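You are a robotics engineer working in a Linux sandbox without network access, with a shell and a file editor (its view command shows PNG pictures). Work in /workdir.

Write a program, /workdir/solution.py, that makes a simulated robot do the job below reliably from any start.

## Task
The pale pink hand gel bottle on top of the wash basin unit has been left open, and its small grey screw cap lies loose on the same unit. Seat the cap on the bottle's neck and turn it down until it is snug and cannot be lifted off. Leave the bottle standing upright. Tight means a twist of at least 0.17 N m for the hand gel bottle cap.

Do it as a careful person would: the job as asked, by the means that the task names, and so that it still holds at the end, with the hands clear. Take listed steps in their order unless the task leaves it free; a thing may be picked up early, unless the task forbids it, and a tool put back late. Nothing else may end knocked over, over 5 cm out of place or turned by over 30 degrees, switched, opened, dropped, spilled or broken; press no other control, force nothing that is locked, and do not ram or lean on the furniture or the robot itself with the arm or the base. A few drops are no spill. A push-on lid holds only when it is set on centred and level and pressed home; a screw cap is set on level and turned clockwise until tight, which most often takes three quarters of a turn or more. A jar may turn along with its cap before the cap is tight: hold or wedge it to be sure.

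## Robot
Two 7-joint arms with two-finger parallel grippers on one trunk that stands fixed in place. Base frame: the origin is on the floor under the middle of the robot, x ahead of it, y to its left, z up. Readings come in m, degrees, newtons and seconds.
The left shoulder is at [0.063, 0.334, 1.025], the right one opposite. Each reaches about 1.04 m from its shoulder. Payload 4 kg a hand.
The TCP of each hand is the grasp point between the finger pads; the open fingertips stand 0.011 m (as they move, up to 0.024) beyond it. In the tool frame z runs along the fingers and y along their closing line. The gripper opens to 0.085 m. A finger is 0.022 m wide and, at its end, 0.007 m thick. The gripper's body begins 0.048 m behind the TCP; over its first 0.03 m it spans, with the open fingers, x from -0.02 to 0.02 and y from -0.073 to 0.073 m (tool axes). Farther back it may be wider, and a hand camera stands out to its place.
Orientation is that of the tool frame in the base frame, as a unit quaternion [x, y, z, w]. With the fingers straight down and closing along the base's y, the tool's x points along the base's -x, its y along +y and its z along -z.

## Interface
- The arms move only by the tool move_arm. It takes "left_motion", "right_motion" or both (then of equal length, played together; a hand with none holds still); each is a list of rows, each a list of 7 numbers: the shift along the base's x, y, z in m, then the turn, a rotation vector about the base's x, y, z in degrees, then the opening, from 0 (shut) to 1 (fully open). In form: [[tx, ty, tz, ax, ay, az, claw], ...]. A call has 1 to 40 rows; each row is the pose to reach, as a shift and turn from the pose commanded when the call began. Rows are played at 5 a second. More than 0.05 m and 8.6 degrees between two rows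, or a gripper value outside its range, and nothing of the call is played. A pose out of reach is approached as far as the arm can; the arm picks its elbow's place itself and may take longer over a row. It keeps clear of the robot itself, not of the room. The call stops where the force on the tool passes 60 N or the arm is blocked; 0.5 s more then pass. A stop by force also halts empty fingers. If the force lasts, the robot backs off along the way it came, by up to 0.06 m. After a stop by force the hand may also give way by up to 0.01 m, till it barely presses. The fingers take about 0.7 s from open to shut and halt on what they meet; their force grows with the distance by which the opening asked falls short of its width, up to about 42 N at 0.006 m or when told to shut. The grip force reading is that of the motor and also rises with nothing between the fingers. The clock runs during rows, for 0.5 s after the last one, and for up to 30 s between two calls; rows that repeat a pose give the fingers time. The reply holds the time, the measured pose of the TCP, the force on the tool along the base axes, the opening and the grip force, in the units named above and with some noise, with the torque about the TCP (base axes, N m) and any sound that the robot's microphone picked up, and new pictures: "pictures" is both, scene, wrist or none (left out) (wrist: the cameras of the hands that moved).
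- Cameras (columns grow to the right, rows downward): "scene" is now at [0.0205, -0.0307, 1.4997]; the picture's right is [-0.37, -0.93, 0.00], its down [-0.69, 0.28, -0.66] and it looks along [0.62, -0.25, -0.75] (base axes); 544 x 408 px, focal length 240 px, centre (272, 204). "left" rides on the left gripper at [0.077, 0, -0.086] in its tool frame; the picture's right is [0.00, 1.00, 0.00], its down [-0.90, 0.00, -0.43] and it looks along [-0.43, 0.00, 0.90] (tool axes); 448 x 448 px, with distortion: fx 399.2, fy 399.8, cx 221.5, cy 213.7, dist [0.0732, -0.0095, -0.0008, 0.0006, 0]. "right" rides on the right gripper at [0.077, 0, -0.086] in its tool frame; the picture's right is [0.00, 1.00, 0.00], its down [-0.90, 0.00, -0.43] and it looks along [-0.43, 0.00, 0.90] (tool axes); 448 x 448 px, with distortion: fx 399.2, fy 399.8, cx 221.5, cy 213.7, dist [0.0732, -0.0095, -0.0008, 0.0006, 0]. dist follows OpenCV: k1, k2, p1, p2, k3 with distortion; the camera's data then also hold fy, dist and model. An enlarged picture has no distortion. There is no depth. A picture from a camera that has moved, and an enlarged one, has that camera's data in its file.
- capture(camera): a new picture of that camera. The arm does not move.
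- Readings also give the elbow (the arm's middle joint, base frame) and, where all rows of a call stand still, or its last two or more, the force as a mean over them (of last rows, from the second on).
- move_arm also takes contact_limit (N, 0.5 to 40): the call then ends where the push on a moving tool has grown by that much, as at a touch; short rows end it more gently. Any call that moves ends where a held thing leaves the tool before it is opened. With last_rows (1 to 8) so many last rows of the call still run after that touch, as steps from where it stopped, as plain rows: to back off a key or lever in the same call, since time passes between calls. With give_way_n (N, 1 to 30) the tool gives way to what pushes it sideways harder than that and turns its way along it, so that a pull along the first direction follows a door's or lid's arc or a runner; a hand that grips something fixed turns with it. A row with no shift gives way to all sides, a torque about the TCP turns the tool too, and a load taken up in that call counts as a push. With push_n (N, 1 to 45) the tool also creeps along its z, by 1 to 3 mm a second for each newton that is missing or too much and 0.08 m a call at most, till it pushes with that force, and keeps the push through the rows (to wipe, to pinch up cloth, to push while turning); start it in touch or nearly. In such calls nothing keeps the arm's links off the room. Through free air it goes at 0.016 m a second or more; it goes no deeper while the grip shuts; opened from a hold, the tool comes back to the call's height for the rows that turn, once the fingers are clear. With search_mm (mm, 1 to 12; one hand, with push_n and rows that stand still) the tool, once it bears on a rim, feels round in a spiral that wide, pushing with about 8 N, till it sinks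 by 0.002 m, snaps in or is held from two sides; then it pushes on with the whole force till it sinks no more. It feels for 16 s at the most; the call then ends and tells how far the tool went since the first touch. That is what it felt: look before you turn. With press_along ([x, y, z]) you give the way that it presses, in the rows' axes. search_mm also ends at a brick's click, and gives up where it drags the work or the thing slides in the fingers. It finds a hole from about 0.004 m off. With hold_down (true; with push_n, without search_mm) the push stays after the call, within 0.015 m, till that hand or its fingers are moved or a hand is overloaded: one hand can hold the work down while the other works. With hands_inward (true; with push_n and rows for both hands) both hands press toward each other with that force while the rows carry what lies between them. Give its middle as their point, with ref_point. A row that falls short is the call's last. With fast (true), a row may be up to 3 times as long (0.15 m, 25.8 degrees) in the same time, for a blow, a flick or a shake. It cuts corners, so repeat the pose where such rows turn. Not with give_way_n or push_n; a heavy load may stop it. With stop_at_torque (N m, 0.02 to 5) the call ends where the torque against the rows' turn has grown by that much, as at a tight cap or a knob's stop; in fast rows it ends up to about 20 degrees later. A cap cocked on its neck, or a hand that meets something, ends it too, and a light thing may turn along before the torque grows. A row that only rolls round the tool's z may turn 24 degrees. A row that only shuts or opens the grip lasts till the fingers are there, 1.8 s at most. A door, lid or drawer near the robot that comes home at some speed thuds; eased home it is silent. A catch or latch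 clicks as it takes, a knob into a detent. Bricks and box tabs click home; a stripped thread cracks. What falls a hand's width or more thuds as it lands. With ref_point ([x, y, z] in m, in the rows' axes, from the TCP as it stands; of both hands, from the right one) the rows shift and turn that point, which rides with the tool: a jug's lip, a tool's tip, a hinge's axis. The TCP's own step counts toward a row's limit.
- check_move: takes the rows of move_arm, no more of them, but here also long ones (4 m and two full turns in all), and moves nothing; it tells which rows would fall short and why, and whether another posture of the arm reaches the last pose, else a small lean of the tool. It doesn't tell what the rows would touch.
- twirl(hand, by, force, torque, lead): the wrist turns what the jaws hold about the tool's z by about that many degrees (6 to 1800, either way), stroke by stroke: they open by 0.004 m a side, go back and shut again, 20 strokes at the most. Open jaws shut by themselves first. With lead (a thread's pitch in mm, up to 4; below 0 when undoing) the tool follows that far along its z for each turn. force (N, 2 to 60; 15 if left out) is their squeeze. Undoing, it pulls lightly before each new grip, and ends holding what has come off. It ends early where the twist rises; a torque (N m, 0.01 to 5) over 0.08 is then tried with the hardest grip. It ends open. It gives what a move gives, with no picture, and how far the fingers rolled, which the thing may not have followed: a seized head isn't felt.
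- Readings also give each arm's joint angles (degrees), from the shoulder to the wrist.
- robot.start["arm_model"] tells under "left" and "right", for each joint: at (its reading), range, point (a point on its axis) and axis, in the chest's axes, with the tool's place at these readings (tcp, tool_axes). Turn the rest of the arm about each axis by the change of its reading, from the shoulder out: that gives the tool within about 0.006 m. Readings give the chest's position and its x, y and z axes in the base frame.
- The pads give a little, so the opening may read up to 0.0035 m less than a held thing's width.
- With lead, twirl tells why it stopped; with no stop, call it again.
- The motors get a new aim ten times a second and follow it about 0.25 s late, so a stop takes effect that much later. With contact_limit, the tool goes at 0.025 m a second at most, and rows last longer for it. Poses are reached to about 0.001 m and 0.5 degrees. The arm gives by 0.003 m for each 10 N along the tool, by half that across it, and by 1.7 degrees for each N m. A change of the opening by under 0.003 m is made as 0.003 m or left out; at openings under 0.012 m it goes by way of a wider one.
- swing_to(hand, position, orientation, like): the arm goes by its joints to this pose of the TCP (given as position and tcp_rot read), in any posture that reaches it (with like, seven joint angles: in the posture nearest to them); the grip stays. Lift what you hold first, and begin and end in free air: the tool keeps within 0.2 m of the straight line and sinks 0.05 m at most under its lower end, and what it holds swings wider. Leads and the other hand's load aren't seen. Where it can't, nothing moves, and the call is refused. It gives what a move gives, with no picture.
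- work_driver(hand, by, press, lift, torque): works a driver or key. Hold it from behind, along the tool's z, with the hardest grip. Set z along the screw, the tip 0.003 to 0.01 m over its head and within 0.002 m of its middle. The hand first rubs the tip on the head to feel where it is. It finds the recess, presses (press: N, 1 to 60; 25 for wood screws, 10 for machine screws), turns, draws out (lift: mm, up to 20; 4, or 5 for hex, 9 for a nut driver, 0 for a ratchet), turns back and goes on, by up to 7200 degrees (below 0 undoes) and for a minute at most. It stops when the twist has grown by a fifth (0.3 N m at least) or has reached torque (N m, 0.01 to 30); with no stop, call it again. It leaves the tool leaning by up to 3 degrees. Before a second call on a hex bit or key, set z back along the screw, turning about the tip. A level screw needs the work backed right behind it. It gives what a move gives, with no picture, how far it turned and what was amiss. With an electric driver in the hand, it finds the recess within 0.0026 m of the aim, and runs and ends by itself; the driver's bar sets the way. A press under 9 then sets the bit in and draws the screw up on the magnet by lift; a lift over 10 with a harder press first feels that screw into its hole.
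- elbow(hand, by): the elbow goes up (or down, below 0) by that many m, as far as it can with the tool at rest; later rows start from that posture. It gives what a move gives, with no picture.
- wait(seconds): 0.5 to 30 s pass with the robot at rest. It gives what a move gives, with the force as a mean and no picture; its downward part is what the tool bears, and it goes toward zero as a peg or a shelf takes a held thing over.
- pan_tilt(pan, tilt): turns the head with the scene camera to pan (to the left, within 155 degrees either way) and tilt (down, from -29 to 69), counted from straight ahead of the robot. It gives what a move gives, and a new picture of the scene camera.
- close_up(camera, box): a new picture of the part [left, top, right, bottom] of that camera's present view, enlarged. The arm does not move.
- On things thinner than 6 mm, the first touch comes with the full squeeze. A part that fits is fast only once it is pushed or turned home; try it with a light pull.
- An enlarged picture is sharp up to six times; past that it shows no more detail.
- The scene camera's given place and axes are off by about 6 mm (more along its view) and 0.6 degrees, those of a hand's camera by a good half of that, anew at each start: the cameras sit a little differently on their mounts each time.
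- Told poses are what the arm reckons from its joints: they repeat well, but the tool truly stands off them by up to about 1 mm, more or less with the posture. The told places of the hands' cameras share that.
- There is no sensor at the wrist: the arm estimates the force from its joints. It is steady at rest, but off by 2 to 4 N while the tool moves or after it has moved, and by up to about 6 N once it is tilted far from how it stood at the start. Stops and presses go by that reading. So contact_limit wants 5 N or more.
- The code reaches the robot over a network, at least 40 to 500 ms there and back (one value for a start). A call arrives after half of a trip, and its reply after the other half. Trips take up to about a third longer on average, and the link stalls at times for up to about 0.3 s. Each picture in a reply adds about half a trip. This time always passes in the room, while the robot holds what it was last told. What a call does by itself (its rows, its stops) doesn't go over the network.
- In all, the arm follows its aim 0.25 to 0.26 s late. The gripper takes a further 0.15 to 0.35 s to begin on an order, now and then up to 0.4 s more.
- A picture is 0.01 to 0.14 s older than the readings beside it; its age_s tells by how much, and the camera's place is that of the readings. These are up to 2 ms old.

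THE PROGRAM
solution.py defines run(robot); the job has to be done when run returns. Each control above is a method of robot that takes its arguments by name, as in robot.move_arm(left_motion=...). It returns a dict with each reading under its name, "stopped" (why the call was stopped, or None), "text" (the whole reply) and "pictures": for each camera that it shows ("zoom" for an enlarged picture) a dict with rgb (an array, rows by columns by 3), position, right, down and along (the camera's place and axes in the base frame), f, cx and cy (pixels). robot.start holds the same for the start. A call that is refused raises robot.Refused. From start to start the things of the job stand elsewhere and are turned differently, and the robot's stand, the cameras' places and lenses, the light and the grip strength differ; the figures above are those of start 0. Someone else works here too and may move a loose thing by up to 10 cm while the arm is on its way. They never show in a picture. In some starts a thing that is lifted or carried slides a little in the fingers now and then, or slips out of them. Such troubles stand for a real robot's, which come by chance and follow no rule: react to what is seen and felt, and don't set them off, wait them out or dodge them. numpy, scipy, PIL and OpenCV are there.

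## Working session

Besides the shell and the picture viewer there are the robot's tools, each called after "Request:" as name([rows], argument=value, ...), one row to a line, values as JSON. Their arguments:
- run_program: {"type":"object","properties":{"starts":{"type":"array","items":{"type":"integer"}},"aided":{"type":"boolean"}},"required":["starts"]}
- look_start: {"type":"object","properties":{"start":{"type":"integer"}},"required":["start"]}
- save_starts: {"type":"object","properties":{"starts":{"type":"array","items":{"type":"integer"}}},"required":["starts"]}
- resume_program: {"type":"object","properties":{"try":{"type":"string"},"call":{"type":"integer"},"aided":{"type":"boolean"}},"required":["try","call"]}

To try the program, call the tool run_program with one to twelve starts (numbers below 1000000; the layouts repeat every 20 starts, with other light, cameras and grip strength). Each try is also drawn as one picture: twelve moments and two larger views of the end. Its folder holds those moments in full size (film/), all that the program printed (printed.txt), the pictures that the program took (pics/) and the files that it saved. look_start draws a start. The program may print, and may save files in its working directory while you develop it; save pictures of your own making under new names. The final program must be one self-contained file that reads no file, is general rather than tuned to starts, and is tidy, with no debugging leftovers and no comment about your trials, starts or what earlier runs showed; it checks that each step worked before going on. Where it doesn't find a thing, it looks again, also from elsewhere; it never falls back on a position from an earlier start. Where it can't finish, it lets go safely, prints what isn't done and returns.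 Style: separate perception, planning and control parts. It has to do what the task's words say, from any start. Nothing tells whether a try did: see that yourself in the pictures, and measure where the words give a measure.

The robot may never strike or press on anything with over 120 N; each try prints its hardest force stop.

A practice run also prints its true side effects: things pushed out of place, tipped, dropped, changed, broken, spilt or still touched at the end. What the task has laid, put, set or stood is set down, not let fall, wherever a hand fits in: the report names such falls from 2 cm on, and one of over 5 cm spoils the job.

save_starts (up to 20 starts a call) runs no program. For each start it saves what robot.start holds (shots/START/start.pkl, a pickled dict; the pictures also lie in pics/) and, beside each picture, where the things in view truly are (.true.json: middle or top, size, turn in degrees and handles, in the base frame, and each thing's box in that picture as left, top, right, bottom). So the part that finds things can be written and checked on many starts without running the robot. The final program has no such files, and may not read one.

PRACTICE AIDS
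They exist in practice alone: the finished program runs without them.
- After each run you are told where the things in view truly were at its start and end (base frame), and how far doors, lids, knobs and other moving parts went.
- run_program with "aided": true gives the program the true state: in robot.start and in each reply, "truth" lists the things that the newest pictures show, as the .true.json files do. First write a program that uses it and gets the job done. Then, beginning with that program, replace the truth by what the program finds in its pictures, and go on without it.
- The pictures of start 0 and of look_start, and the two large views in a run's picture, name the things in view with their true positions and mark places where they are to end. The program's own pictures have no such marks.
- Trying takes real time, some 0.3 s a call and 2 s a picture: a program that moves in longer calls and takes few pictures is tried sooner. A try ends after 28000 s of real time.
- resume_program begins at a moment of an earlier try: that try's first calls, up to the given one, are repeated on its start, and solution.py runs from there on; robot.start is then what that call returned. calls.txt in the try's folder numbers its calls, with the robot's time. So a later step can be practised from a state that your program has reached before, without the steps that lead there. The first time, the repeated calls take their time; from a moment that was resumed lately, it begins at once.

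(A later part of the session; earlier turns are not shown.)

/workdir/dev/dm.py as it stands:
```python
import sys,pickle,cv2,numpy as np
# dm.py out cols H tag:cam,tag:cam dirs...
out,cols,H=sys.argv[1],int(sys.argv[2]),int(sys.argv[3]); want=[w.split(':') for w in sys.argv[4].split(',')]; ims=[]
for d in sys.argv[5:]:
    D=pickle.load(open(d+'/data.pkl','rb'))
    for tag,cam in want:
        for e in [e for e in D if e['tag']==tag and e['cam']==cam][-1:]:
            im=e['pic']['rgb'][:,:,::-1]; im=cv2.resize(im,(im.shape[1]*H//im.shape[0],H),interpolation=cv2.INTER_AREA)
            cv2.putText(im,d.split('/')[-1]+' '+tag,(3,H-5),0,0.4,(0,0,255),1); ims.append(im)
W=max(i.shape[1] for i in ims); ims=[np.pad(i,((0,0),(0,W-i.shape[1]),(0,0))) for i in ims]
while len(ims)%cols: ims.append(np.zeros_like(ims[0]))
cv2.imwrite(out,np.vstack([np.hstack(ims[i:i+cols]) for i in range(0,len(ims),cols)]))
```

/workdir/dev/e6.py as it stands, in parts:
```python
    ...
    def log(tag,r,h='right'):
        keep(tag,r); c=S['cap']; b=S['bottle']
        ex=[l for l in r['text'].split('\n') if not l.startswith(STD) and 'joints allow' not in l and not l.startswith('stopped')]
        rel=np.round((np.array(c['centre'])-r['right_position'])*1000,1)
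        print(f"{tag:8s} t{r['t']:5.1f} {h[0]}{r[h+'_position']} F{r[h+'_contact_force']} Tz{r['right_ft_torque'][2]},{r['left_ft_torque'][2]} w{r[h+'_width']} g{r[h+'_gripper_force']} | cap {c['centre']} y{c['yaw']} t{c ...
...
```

Request:
run_program(starts=[12,13,14,15,16,17,18,20,21,22,28,39], aided=true)

```text
start 12: the program ran to its end; ended at 96 s after 49 calls; force stops 0; side effects: none; picture: runs/007_start12/film.png
truly, at the start (base frame, m): hand gel bottle middle [0.671, 0.001, 0.894], turned -62.0 degrees; hand gel bottle cap middle [0.52, -0.005, 0.836], turned 180.0 degrees
truly, at the end (base frame, m): hand gel bottle middle [0.672, 0.002, 0.895], turned -62.0 degrees; hand gel bottle cap middle [0.672, 0.002, 0.957], turned -90.0 degrees; night oil bottle cap middle [0.865, -0.009, 0.936], turned -80.0 degrees; night oil bottle middle [0.865, -0.009, 0.884], turned -80.0 degrees; nail brush middle [0.875, -0.099, 0.841], turned -100.0 degrees; cold basin tap middle [0.8, -0.427, 0.945], turned to 0.0 degrees (shut 0.0, open 150.0); yellow toothbrush button middle [0.915, -0.068, 0.95], slid to -0.0 (shut 0.0, open 0.003); toothbrush beaker middle [0.915, -0.169, 0.881], turned -90.0 degrees; toothpaste tube middle [0.931, -0.181, 0.924], turned -90.0 degrees; basin plug middle [0.615, -0.402, 0.73], turned 180.0 degrees; electric toothbrush middle [0.93, -0.074, 0.96], turned -110.0 degrees; face wash tube middle [0.925, -0.337, 0.917], turned -110.0 degrees; mop middle [0.839, 0.227, 0.792], turned 179.0 degrees; cleansing water bottle middle [0.95, 0.006, 0.92], turned -80.0 degrees; cleansing water bottle cap middle [0.95, 0.006, 1.007], turned -80.0 degrees; toothbrush middle [0.905, -0.457, 0.918], turned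 -90.0 degrees
truly, parts that move: hot basin tap turns from 0 (shut) to 150 (open) degrees: 0 at the start, 0 to 0 on the way, 0 at the end; yellow toothbrush button slides from 0 (shut) to 3 (open) mm: -0 at the start, -0 to -0 on the way, -0 at the end; cold basin tap turns from 0 (shut) to 150 (open) degrees: 0 at the start, 0 to 0 on the way, 0 at the end

start 13: the program ran to its end; ended at 99 s after 47 calls; force stops 0; side effects: none; picture: runs/007_start13/film.png
truly, at the start (base frame, m): hand gel bottle middle [0.672, 0.058, 0.894], turned -178.0 degrees; hand gel bottle cap middle [0.57, 0.045, 0.836], turned 180.0 degrees
truly, at the end (base frame, m): hand gel bottle middle [0.672, 0.057, 0.895], turned -178.0 degrees; hand gel bottle cap middle [0.672, 0.057, 0.957], turned -90.0 degrees; hot basin tap middle [0.85, -0.175, 0.945], turned to 0.0 degrees (shut 0.0, open 150.0); night oil bottle cap middle [0.915, 0.041, 0.936], turned -80.0 degrees; night oil bottle middle [0.915, 0.041, 0.884], turned -80.0 degrees; nail brush middle [0.925, -0.049, 0.841], turned -100.0 degrees; basin plug middle [0.665, -0.352, 0.73], turned 180.0 degrees; cold basin tap middle [0.85, -0.377, 0.945], turned to 0.0 degrees (shut 0.0, open 150.0); yellow toothbrush button middle [0.965, -0.018, 0.95], slid to -0.0 (shut 0.0, open 0.003); mop middle [0.889, 0.277, 0.792], turned 179.0 degrees; electric toothbrush middle [0.98, -0.024, 0.96], turned -110.0 degrees; toothbrush beaker middle [0.965, -0.119, 0.881], turned -90.0 degrees; toothpaste tube middle [0.981, -0.131, 0.924], turned -90.0 degrees; cleansing water bottle middle [1.0, 0.056, 0.92], turned -80.0 degrees
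truly, parts that move: hot basin tap turns from 0 (shut) to 150 (open) degrees: 0 at the start, 0 to 0 on the way, 0 at the end; yellow toothbrush button slides from 0 (shut) to 3 (open) mm: -0 at the start, -0 to -0 on the way, -0 at the end; cold basin tap turns from 0 (shut) to 150 (open) degrees: 0 at the start, 0 to 0 on the way, 0 at the end

start 14: the program ran to its end; ended at 87 s after 47 calls; force stops 0; side effects: none; picture: runs/007_start14/film.png
truly, at the start (base frame, m): hand gel bottle middle [0.606, 0.053, 0.894], turned -103.0 degrees; hand gel bottle cap middle [0.52, 0.045, 0.836], turned 180.0 degrees; hot basin tap middle [0.8, -0.175, 0.945], turned to 0.0 degrees (shut 0.0, open 150.0)
truly, at the end (base frame, m): hand gel bottle middle [0.606, 0.053, 0.895], turned -103.0 degrees; hand gel bottle cap middle [0.606, 0.053, 0.957], turned -90.0 degrees; hot basin tap middle [0.8, -0.175, 0.945], turned to 0.0 degrees (shut 0.0, open 150.0); night oil bottle cap middle [0.865, 0.041, 0.936], turned -80.0 degrees; cold basin tap middle [0.8, -0.377, 0.945], turned to 0.0 degrees (shut 0.0, open 150.0); nail brush middle [0.875, -0.049, 0.841], turned -100.0 degrees; night oil bottle middle [0.865, 0.041, 0.884], turned -80.0 degrees; basin plug middle [0.615, -0.352, 0.73], turned 180.0 degrees; yellow toothbrush button middle [0.915, -0.018, 0.95], slid to -0.0 (shut 0.0, open 0.003); toothbrush beaker middle [0.915, -0.119, 0.881], turned -90.0 degrees; toothpaste tube middle [0.931, -0.131, 0.924], turned -90.0 degrees; electric toothbrush middle [0.93, -0.024, 0.96], turned -110.0 degrees; face wash tube middle [0.925, -0.287, 0.917], turned -110.0 degrees; cleansing water bottle cap middle [0.95, 0.056,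 1.007], turned -80.0 degrees; mop middle [0.839, 0.277, 0.792], turned 179.0 degrees
truly, parts that move: hot basin tap turns from 0 (shut) to 150 (open) degrees: 0 at the start, 0 to 0 on the way, 0 at the end; yellow toothbrush button slides from 0 (shut) to 3 (open) mm: -0 at the start, -0 to -0 on the way, -0 at the end; cold basin tap turns from 0 (shut) to 150 (open) degrees: 0 at the start, 0 to 0 on the way, 0 at the end

start 15: the program ran to its end; ended at 92 s after 46 calls; force stops 0; side effects: none; picture: runs/007_start15/film.png
truly, at the start (base frame, m): hand gel bottle middle [0.727, 0.002, 0.894], turned 176.0 degrees; hand gel bottle cap middle [0.57, -0.005, 0.836], turned 180.0 degrees
truly, at the end (base frame, m): hand gel bottle middle [0.728, 0.003, 0.895], turned 176.0 degrees; hand gel bottle cap middle [0.728, 0.003, 0.957], turned -90.0 degrees; night oil bottle cap middle [0.915, -0.009, 0.936], turned -80.0 degrees; night oil bottle middle [0.915, -0.009, 0.884], turned -80.0 degrees; nail brush middle [0.925, -0.099, 0.841], turned -100.0 degrees; yellow toothbrush button middle [0.965, -0.068, 0.95], slid to -0.0 (shut 0.0, open 0.003); cold basin tap middle [0.85, -0.427, 0.945], turned to 0.0 degrees (shut 0.0, open 150.0); electric toothbrush middle [0.98, -0.074, 0.96], turned -110.0 degrees; basin plug middle [0.665, -0.402, 0.73], turned 180.0 degrees; cleansing water bottle middle [1.0, 0.006, 0.92], turned -80.0 degrees; mop middle [0.889, 0.227, 0.792], turned 179.0 degrees; toothbrush beaker middle [0.965, -0.169, 0.881], turned -90.0 degrees; cleansing water bottle cap middle [1.0, 0.006, 1.007], turned -80.0 degrees; toothpaste tube middle [0.981, -0.181, 0.924], turned -90.0 degrees; face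 wash tube middle [0.975, -0.337, 0.917], turned -110.0 degrees
truly, parts that move: hot basin tap turns from 0 (shut) to 150 (open) degrees: 0 at the start, 0 to 0 on the way, 0 at the end; yellow toothbrush button slides from 0 (shut) to 3 (open) mm: -0 at the start, -0 to -0 on the way, -0 at the end; cold basin tap turns from 0 (shut) to 150 (open) degrees: 0 at the start, 0 to 0 on the way, 0 at the end

start 16: the program ran to its end; ended at 93 s after 49 calls; force stops 0; side effects: none; picture: runs/007_start16/film.png
truly, at the start (base frame, m): hand gel bottle middle [0.623, 0.054, 0.894], turned -100.0 degrees; hand gel bottle cap middle [0.52, 0.045, 0.836], turned 180.0 degrees; hot basin tap middle [0.8, -0.175, 0.945], turned to 0.0 degrees (shut 0.0, open 150.0)
truly, at the end (base frame, m): hand gel bottle middle [0.623, 0.055, 0.895], turned -100.0 degrees; hand gel bottle cap middle [0.623, 0.055, 0.957], turned -90.0 degrees; hot basin tap middle [0.8, -0.175, 0.945], turned to 0.0 degrees (shut 0.0, open 150.0); night oil bottle cap middle [0.865, 0.041, 0.936], turned -80.0 degrees; night oil bottle middle [0.865, 0.041, 0.884], turned -80.0 degrees; cold basin tap middle [0.8, -0.377, 0.945], turned to 0.0 degrees (shut 0.0, open 150.0); nail brush middle [0.875, -0.049, 0.841], turned -100.0 degrees; basin plug middle [0.615, -0.352, 0.73], turned 180.0 degrees; yellow toothbrush button middle [0.915, -0.018, 0.95], slid to -0.0 (shut 0.0, open 0.003); toothbrush beaker middle [0.915, -0.119, 0.881], turned -90.0 degrees; toothpaste tube middle [0.931, -0.131, 0.924], turned -90.0 degrees; electric toothbrush middle [0.93, -0.024, 0.96], turned -110.0 degrees; face wash tube middle [0.925, -0.287, 0.917], turned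 -110.0 degrees; mop middle [0.839, 0.277, 0.792], turned 179.0 degrees; cleansing water bottle cap middle [0.95, 0.056, 1.007], turned -80.0 degrees; cleansing water bottle middle [0.95, 0.056, 0.92], turned -80.0 degrees
truly, parts that move: hot basin tap turns from 0 (shut) to 150 (open) degrees: 0 at the start, 0 to 0 on the way, 0 at the end; yellow toothbrush button slides from 0 (shut) to 3 (open) mm: -0 at the start, -0 to -0 on the way, -0 at the end; cold basin tap turns from 0 (shut) to 150 (open) degrees: 0 at the start, 0 to 0 on the way, 0 at the end

start 17: the program ran to its end; ended at 92 s after 47 calls; force stops 0; side effects: none; picture: runs/007_start17/film.png
truly, at the start (base frame, m): hand gel bottle middle [0.621, 0.002, 0.894], turned -55.0 degrees; hand gel bottle cap middle [0.52, -0.005, 0.836], turned 180.0 degrees; hot basin tap middle [0.8, -0.225, 0.945], turned to 0.0 degrees (shut 0.0, open 150.0)
truly, at the end (base frame, m): hand gel bottle middle [0.622, 0.001, 0.895], turned -54.0 degrees; hand gel bottle cap middle [0.622, 0.001, 0.957], turned -90.0 degrees; hot basin tap middle [0.8, -0.225, 0.945], turned to 0.0 degrees (shut 0.0, open 150.0); night oil bottle cap middle [0.865, -0.009, 0.936], turned -80.0 degrees; cold basin tap middle [0.8, -0.427, 0.945], turned to 0.0 degrees (shut 0.0, open 150.0); nail brush middle [0.875, -0.099, 0.841], turned -100.0 degrees; yellow toothbrush button middle [0.915, -0.068, 0.95], slid to -0.0 (shut 0.0, open 0.003); night oil bottle middle [0.865, -0.009, 0.884], turned -80.0 degrees; toothbrush beaker middle [0.915, -0.169, 0.881], turned -90.0 degrees; toothpaste tube middle [0.931, -0.181, 0.924], turned -90.0 degrees; electric toothbrush middle [0.93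, -0.074, 0.96], turned -110.0 degrees; basin plug middle [0.615, -0.402, 0.73], turned 180.0 degrees; face wash tube middle [0.925, -0.337, 0.917], turned -110.0 degrees; cleansing water bottle cap middle [0.95, 0.006, 1.007], turned -80.0 degrees; cleansing water bottle middle [0.95, 0.006, 0.92], turned -80.0 degrees; mop middle [0.839, 0.227, 0.792], turned 179.0 degrees
truly, parts that move: hot basin tap turns from 0 (shut) to 150 (open) degrees: 0 at the start, 0 to 0 on the way, 0 at the end; yellow toothbrush button slides from 0 (shut) to 3 (open) mm: -0 at the start, -0 to -0 on the way, -0 at the end; cold basin tap turns from 0 (shut) to 150 (open) degrees: 0 at the start, 0 to 0 on the way, 0 at the end

start 18: the program ran to its end; ended at 100 s after 46 calls; force stops 0; side effects: none; picture: runs/007_start18/film.png
truly, at the start (base frame, m): hand gel bottle middle [0.619, 0.052, 0.894], turned 165.0 degrees; hand gel bottle cap middle [0.52, 0.045, 0.836], turned 180.0 degrees
truly, at the end (base frame, m): hand gel bottle middle [0.62, 0.053, 0.895], turned 165.0 degrees; hand gel bottle cap middle [0.62, 0.053, 0.957], turned -90.0 degrees; hot basin tap middle [0.8, -0.175, 0.945], turned to 0.0 degrees (shut 0.0, open 150.0); night oil bottle cap middle [0.865, 0.041, 0.936], turned -80.0 degrees; cold basin tap middle [0.8, -0.377, 0.945], turned to 0.0 degrees (shut 0.0, open 150.0); night oil bottle middle [0.865, 0.041, 0.884], turned -80.0 degrees; nail brush middle [0.875, -0.049, 0.841], turned -100.0 degrees; basin plug middle [0.615, -0.352, 0.73], turned 180.0 degrees; yellow toothbrush button middle [0.915, -0.018, 0.95], slid to -0.0 (shut 0.0, open 0.003); toothbrush beaker middle [0.915, -0.119, 0.881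], turned -90.0 degrees; toothpaste tube middle [0.931, -0.131, 0.924], turned -90.0 degrees; electric toothbrush middle [0.93, -0.024, 0.96], turned -110.0 degrees; face wash tube middle [0.925, -0.287, 0.917], turned -110.0 degrees; mop middle [0.839, 0.277, 0.792], turned 179.0 degrees; cleansing water bottle cap middle [0.95, 0.056, 1.007], turned -80.0 degrees; cleansing water bottle middle [0.95, 0.056, 0.92], turned -80.0 degrees
truly, parts that move: hot basin tap turns from 0 (shut) to 150 (open) degrees: 0 at the start, 0 to 0 on the way, 0 at the end; yellow toothbrush button slides from 0 (shut) to 3 (open) mm: -0 at the start, -0 to -0 on the way, -0 at the end; cold basin tap turns from 0 (shut) to 150 (open) degrees: 0 at the start, 0 to 0 on the way, 0 at the end

start 20: the program ran to its end; ended at 83 s after 42 calls; force stops 0; side effects: none; picture: runs/007_start20/film.png
truly, at the start (base frame, m): hand gel bottle middle [0.622, -0.045, 0.894], turned 80.0 degrees; hand gel bottle cap middle [0.52, -0.055, 0.836], turned 180.0 degrees
truly, at the end (base frame, m): hand gel bottle middle [0.622, -0.044, 0.895], turned 81.0 degrees; hand gel bottle cap middle [0.622, -0.044, 0.957], turned -90.0 degrees; hot basin tap middle [0.8, -0.275, 0.945], turned to 0.0 degrees (shut 0.0, open 150.0); night oil bottle cap middle [0.865, -0.059, 0.936], turned -80.0 degrees; nail brush middle [0.875, -0.149, 0.841], turned -100.0 degrees; cold basin tap middle [0.8, -0.477, 0.945], turned to 0.0 degrees (shut 0.0, open 150.0); yellow toothbrush button middle [0.915, -0.118, 0.95], slid to -0.0 (shut 0.0, open 0.003); night oil bottle middle [0.865, -0.059, 0.884], turned -80.0 degrees; toothbrush beaker middle [0.915, -0.219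, 0.881], turned -90.0 degrees; toothpaste tube middle [0.931, -0.231, 0.924], turned -90.0 degrees; electric toothbrush middle [0.93, -0.124, 0.96], turned -110.0 degrees; basin plug middle [0.615, -0.452, 0.73], turned 180.0 degrees; face wash tube middle [0.925, -0.387, 0.917], turned -110.0 degrees; cleansing water bottle cap middle [0.95, -0.044, 1.007], turned -80.0 degrees; cleansing water bottle middle [0.95, -0.044, 0.92], turned -80.0 degrees; mop middle [0.839, 0.177, 0.792], turned 179.0 degrees
truly, parts that move: hot basin tap turns from 0 (shut) to 150 (open) degrees: 0 at the start, 0 to 0 on the way, 0 at the end; yellow toothbrush button slides from 0 (shut) to 3 (open) mm: -0 at the start, -0 to -0 on the way, -0 at the end; cold basin tap turns from 0 (shut) to 150 (open) degrees: 0 at the start, 0 to 0 on the way, 0 at the end

start 21: the program ran to its end; ended at 108 s after 48 calls; force stops 0; side effects: none; picture: runs/007_start21/film.png
truly, at the start (base frame, m): hand gel bottle middle [0.669, 0.052, 0.894], turned 152.0 degrees; hand gel bottle cap middle [0.52, 0.045, 0.836], turned -180.0 degrees
truly, at the end (base frame, m): hand gel bottle middle [0.67, 0.051, 0.895], turned 152.0 degrees; hand gel bottle cap middle [0.67, 0.051, 0.957], turned -90.0 degrees; night oil bottle cap middle [0.865, 0.042, 0.936], turned -80.0 degrees; night oil bottle middle [0.865, 0.042, 0.884], turned -80.0 degrees; nail brush middle [0.875, -0.049, 0.841], turned -100.0 degrees; cold basin tap middle [0.8, -0.377, 0.945], turned to 0.0 degrees (shut 0.0, open 150.0); yellow toothbrush button middle [0.915, -0.018, 0.95], slid to -0.0 (shut 0.0, open 0.003); basin plug middle [0.615, -0.352, 0.73], turned -180.0 degrees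; electric toothbrush middle [0.93, -0.023, 0.96], turned -110.0 degrees; toothbrush beaker middle [0.915, -0.118, 0.881], turned -90.0 degrees; toothpaste tube middle [0.931, -0.13, 0.924], turned -90.0 degrees; mop middle [0.839, 0.277, 0.792], turned 179.0 degrees; cleansing water bottle middle [0.95, 0.056, 0.92], turned -80.0 degrees; cleansing water bottle cap middle [0.95, 0.056, 1.007], turned -80.0 degrees; face wash tube middle [0.925, -0.287, 0.917], turned -110.0 degrees
truly, parts that move: hot basin tap turns from 0 (shut) to 150 (open) degrees: 0 at the start, 0 to 0 on the way, 0 at the end; yellow toothbrush button slides from 0 (shut) to 3 (open) mm: -0 at the start, -0 to -0 on the way, -0 at the end; cold basin tap turns from 0 (shut) to 150 (open) degrees: 0 at the start, 0 to 0 on the way, 0 at the end

start 22: the program ran to its end; ended at 98 s after 48 calls; force stops 0; side effects: none; picture: runs/007_start22/film.png
truly, at the start (base frame, m): hand gel bottle middle [0.722, 0.008, 0.894], turned -167.0 degrees; hand gel bottle cap middle [0.57, -0.005, 0.836], turned 180.0 degrees
truly, at the end (base frame, m): hand gel bottle middle [0.722, 0.008, 0.895], turned -170.0 degrees; hand gel bottle cap middle [0.722, 0.008, 0.957], turned -93.0 degrees; night oil bottle cap middle [0.915, -0.009, 0.936], turned -80.0 degrees; night oil bottle middle [0.915, -0.009, 0.884], turned -80.0 degrees; nail brush middle [0.925, -0.099, 0.841], turned -100.0 degrees; yellow toothbrush button middle [0.965, -0.068, 0.95], slid to -0.0 (shut 0.0, open 0.003); cold basin tap middle [0.85, -0.427, 0.945], turned to 0.0 degrees (shut 0.0, open 150.0); electric toothbrush middle [0.98, -0.074, 0.96], turned -110.0 degrees; basin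 plug middle [0.665, -0.402, 0.73], turned 180.0 degrees; mop middle [0.889, 0.227, 0.792], turned 179.0 degrees; cleansing water bottle middle [1.0, 0.006, 0.92], turned -80.0 degrees; toothbrush beaker middle [0.965, -0.169, 0.881], turned -90.0 degrees; cleansing water bottle cap middle [1.0, 0.006, 1.007], turned -80.0 degrees; toothpaste tube middle [0.981, -0.181, 0.924], turned -90.0 degrees; face wash tube middle [0.975, -0.337, 0.917], turned -110.0 degrees
truly, parts that move: hot basin tap turns from 0 (shut) to 150 (open) degrees: 0 at the start, 0 to 0 on the way, 0 at the end; yellow toothbrush button slides from 0 (shut) to 3 (open) mm: -0 at the start, -0 to -0 on the way, -0 at the end; cold basin tap turns from 0 (shut) to 150 (open) degrees: 0 at the start, 0 to 0 on the way, 0 at the end

start 28: the program ran to its end; ended at 94 s after 49 calls; force stops 0; side effects: none; picture: runs/007_start28/film.png
truly, at the start (base frame, m): hand gel bottle middle [0.667, 0.053, 0.894], turned -53.0 degrees; hand gel bottle cap middle [0.52, 0.045, 0.836], turned 180.0 degrees; hot basin tap middle [0.8, -0.175, 0.945], turned to 0.0 degrees (shut 0.0, open 150.0); washing machine start button middle [0.414, 0.458, 0.76], slid to -0.0 (shut 0.0, open 0.002)
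truly, at the end (base frame, m): hand gel bottle middle [0.667, 0.054, 0.895], turned -53.0 degrees; hand gel bottle cap middle [0.667, 0.054, 0.957], turned -90.0 degrees; night oil bottle cap middle [0.865, 0.041, 0.936], turned -80.0 degrees; night oil bottle middle [0.865, 0.041, 0.884], turned -80.0 degrees; nail brush middle [0.875, -0.049, 0.841], turned -100.0 degrees; cold basin tap middle [0.8, -0.377, 0.945], turned to 0.0 degrees (shut 0.0, open 150.0); yellow toothbrush button middle [0.915, -0.018, 0.95], slid to -0.0 (shut 0.0, open 0.003); basin plug middle [0.615, -0.352, 0.73], turned 180.0 degrees; electric toothbrush middle [0.93, -0.024, 0.96], turned -110.0 degrees; toothbrush beaker middle [0.915, -0.119, 0.881], turned -90.0 degrees; toothpaste tube middle [0.931, -0.131, 0.924], turned -90.0 degrees; mop middle [0.839, 0.277, 0.792], turned 179.0 degrees; cleansing water bottle middle [0.95, 0.056, 0.92], turned -80.0 degrees; cleansing water bottle cap middle [0.95, 0.056, 1.007], turned -80.0 degrees; face wash tube middle [0.925, -0.287, 0.917], turned -110.0 degrees
truly, parts that move: hot basin tap turns from 0 (shut) to 150 (open) degrees: 0 at the start, 0 to 0 on the way, 0 at the end; washing machine start button slides from 0 (shut) to 2 (open) mm: -0 at the start, -0 to -0 on the way, -0 at the end; yellow toothbrush button slides from 0 (shut) to 3 (open) mm: -0 at the start, -0 to -0 on the way, -0 at the end; cold basin tap turns from 0 (shut) to 150 (open) degrees: 0 at the start, 0 to 0 on the way, 0 at the end

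start 39: the program ran to its end; ended at 117 s after 50 calls; force stops 0; side effects: none; picture: runs/007_start39/film.png
truly, at the start (base frame, m): hand gel bottle middle [0.717, 0.051, 0.894], turned 105.0 degrees; hand gel bottle cap middle [0.57, 0.045, 0.836], turned 180.0 degrees
truly, at the end (base frame, m): hand gel bottle middle [0.718, 0.051, 0.895], turned 105.0 degrees; hand gel bottle cap middle [0.718, 0.051, 0.957], turned -91.0 degrees; night oil bottle cap middle [0.915, 0.041, 0.936], turned -80.0 degrees; night oil bottle middle [0.915, 0.041, 0.884], turned -80.0 degrees; nail brush middle [0.925, -0.049, 0.841], turned -100.0 degrees; yellow toothbrush button middle [0.965, -0.018, 0.95], slid to -0.0 (shut 0.0, open 0.003); electric toothbrush middle [0.98, -0.024, 0.96], turned -110.0 degrees; basin plug middle [0.665, -0.352, 0.73], turned 180.0 degrees; cold basin tap middle [0.85, -0.377, 0.945], turned to 0.0 degrees (shut 0.0, open 150.0); mop middle [0.889, 0.277, 0.792], turned 179.0 degrees; cleansing water bottle middle [1.0, 0.056, 0.92], turned -80.0 degrees; toothbrush beaker middle [0.965, -0.119, 0.881], turned -90.0 degrees; cleansing water bottle cap middle [1.0, 0.056, 1.007], turned -80.0 degrees; toothpaste tube middle [0.981, -0.131, 0.924], turned -90.0 degrees
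truly, parts that move: hot basin tap turns from 0 (shut) to 150 (open) degrees: 0 at the start, 0 to 0 on the way, 0 at the end; yellow toothbrush button slides from 0 (shut) to 3 (open) mm: -0 at the start, -0 to -0 on the way, -0 at the end; cold basin tap turns from 0 (shut) to 150 (open) degrees: 0 at the start, 0 to 0 on the way, 0 at the end
```

```bash
cd /workdir; cat > dev/sumlog.py <<'E'
import sys,re,glob
for d in sys.argv[1:]:
    out=[]; prev=None; prel=None
    for l in open(d+'/log.txt'):
        m=re.search(r'^(\w+) +t *([\d.]+).*F(\[.*?\]) Tz(\S+),(\S+) w(\S+) g(\S+) .*cap (\[.*?\]) y(\S+) t(\S+) rel(\[.*?\])? *\| b (\[.*?\]) y(\S+) t(\S+) \|(.*)',l)
        if not m: continue
        tag,t,F,tr,tl_,w,g,c,y,tl,rel,b,by,bt,ex=m.groups()
        if tag in('aside','park','survey2','above','near') and prev and (c,b)!=prev: out.append(f'MOVED {tag}:{c}{b}')
        if tag in('pre','pre2','around') and b!=prev[1]: out.append(f'BMOVED {tag}:{b}')
        prev=(c,b)
        if rel and tag not in('near','touch','above'):
            r=eval(rel)
            if prel and max(abs(a-b) for a,b in zip(r,prel))>1.6 and tag not in('up','away'): out.append(f'slide@{tag}{[round(a-b) for a,b in zip(r,prel)]}')
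            prel=r
        if tag=='hold': out.append(f'hold w{w} g{g}')
        if tag in('down','search'): out.append(f'{tag} z{eval(c)[2]} t{tl}')
        if tag in('twirl','regrip','nip','ease'): out.append(f'{tag[0]}({y[:-2]},{tr},{tl_})')
        if tag in('pull','unpull'): out.append(f'{tag}{eval(F)[2]}')
        if 'heard' in ex or 'reach,' in ex or 'left the tool' in ex or tag=='lost' or int(bt)>1: out.append(tag+'!'+bt+ex[:80])
    print(d[5:],' '.join(out))
E
python3 dev/sumlog.py runs/007_*
```

```text
007_start12 slide@wait[0, 0, 6] hold w0.0543 g34.0 slide@high[-1, -1, 4] down z0.969 t0 search z0.96 t0 t(-88,0.0,-0.1) r(-88,-0.01,-0.13) n(-89,0.31,-0.3) n(-90,0.33,-0.3) n(-91,0.54,-0.47) e(-90,0.06,-0.08) pull-5.6 unpull0.1
007_start13 hold w0.055 g23.9 down z0.96 t0 slide@twirl[0, 0, -2] t(-87,-0.14,-0.4) r(-87,-0.13,-0.4) n(-88,0.11,-0.66) n(-89,0.08,-0.66) n(-91,0.28,-0.84) e(-90,-0.07,-0.44) pull-4.9 unpull0.2
007_start14 hold w0.0544 g34.4 down z0.96 t0 t(-89,0.09,0.13) r(-89,0.1,0.08) n(-90,0.31,-0.26) n(-91,0.34,-0.59) n(-92,0.58,-0.85) e(-91,0.18,-0.55) pull-4.0 unpull0.4
007_start15 hold w0.0554 g26.0 down z0.96 t0 t(-89,-0.14,-0.32) r(-89,-0.12,-0.3) n(-90,0.22,-0.55) n(-91,0.39,-0.65) e(-90,0.05,-0.29) pull-3.8 unpull0.8
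007_start16 hold w0.0543 g25.2 down z0.96 t0 t(-87,0.08,0.55) r(-87,0.08,0.56) n(-88,0.37,0.33) n(-89,0.37,0.32) n(-91,0.28,0.26) n(-91,0.44,0.1) n(-91,0.59,0.1) e(-90,0.08,0.6) pull-4.5 unpull0.4
007_start17 hold w0.0555 g24.7 down z0.96 t0 t(-88,0.12,0.62) r(-88,0.12,0.63) n(-89,0.47,0.36) n(-91,0.48,0.34) n(-91,0.74,0.06) e(-90,0.26,0.44) pull-3.9 unpull0.9
007_start18 hold w0.0547 g33.2 down z0.96 t0 t(-89,-0.09,0.41) r(-89,-0.1,0.38) n(-90,0.23,0.12) n(-91,0.45,0.04) e(-90,0.09,0.31) pull-5.9 unpull-0.2
007_start20 hold w0.0545 g29.9 down z0.96 t0 slide@twirl[2, 0, 0] t(-87,0.04,-0.18) r(-87,0.03,-0.21) n(-88,0.35,-0.57) n(-90,0.3,-0.58) n(-91,0.35,-0.5) n(-92,0.77,-0.75) e(-91,0.33,-0.66) pull-3.9 unpull0.4
007_start21 hold w0.0544 g35.7 down z0.96 t0 t(-87,0.07,-0.05) r(-87,0.09,-0.09) n(-88,0.27,-0.43) n(-89,0.3,-0.48) n(-91,0.22,-0.42) n(-92,0.55,-0.83) e(-91,0.11,-0.52) pull-6.8 unpull-0.2
007_start22 hold w0.0551 g23.2 down z0.96 t0 t(-89,-0.08,-0.19) r(-89,-0.1,-0.16) n(-90,0.2,-0.44) n(-92,0.26,-0.44) n(-93,0.21,-0.45) n(-94,0.45,-0.71) e(-93,-0.02,-0.32) pull-4.6 unpull0.2
007_start28 hold w0.0556 g19.2 slide@high[0, 0, 4] down z0.969 t0 search z0.96 t1 t(-88,-0.13,0.13) r(-88,-0.15,0.13) n(-89,0.19,-0.12) n(-90,0.17,-0.12) n(-91,0.37,-0.33) e(-90,-0.05,0.14) pull-3.9 unpull1.6
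007_start39 hold w0.0558 g20.4 down z0.969 t0 search z0.96 t0 t(-87,-0.19,0.47) r(-87,-0.2,0.45) n(-88,0.07,0.13) n(-90,0.09,0.09) n(-91,0.17,0.11) n(-92,0.38,-0.15) e(-91,0.11,0.36) pull-3.4 unpull1.7
```

```bash
cd /workdir; python3 - <<'E'
import pickle,cv2,numpy as np
rows=[]
for s in (12,15,22):
    D=pickle.load(open(f'runs/007_start{s}/data.pkl','rb')); r=[]
    for tag,cam in (('park','left'),('survey','right')):
        e=[e for e in D if e['tag']==tag and e['cam']==cam][0]
        im=e['pic']['rgb'][240:,:,::-1]; im=(255*(im/255.)**0.7).astype(np.uint8); r.append(cv2.resize(im,None,fx=1.8,fy=1.8,interpolation=cv2.INTER_CUBIC))
        print(s,cam,{k:e['pic'][k] for k in('f','cx','cy','dist')})
    rows.append(np.hstack(r))
cv2.imwrite('dev/m.png',np.vstack(rows))
E
python3 dev/dm.py dev/m2.png 6 270 park:left,survey:right,survey2:right,near:right,wait:right,pre:left runs/007_start{12,15,20,22,39}
```

```text
12 left {'f': 399.2, 'cx': 221.5, 'cy': 213.7, 'dist': array([ 0.0732, -0.0095, -0.0008,  0.0006,  0.    ])}
12 right {'f': 399.2, 'cx': 221.5, 'cy': 213.7, 'dist': array([ 0.0732, -0.0095, -0.0008,  0.0006,  0.    ])}
15 left {'f': 399.2, 'cx': 221.5, 'cy': 213.7, 'dist': array([ 0.0732, -0.0095, -0.0008,  0.0006,  0.    ])}
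15 right {'f': 399.2, 'cx': 221.5, 'cy': 213.7, 'dist': array([ 0.0732, -0.0095, -0.0008,  0.0006,  0.    ])}
22 left {'f': 399.2, 'cx': 221.5, 'cy': 213.7, 'dist': array([ 0.0732, -0.0095, -0.0008,  0.0006,  0.    ])}
22 right {'f': 399.2, 'cx': 221.5, 'cy': 213.7, 'dist': array([ 0.0732, -0.0095, -0.0008,  0.0006,  0.    ])}
```

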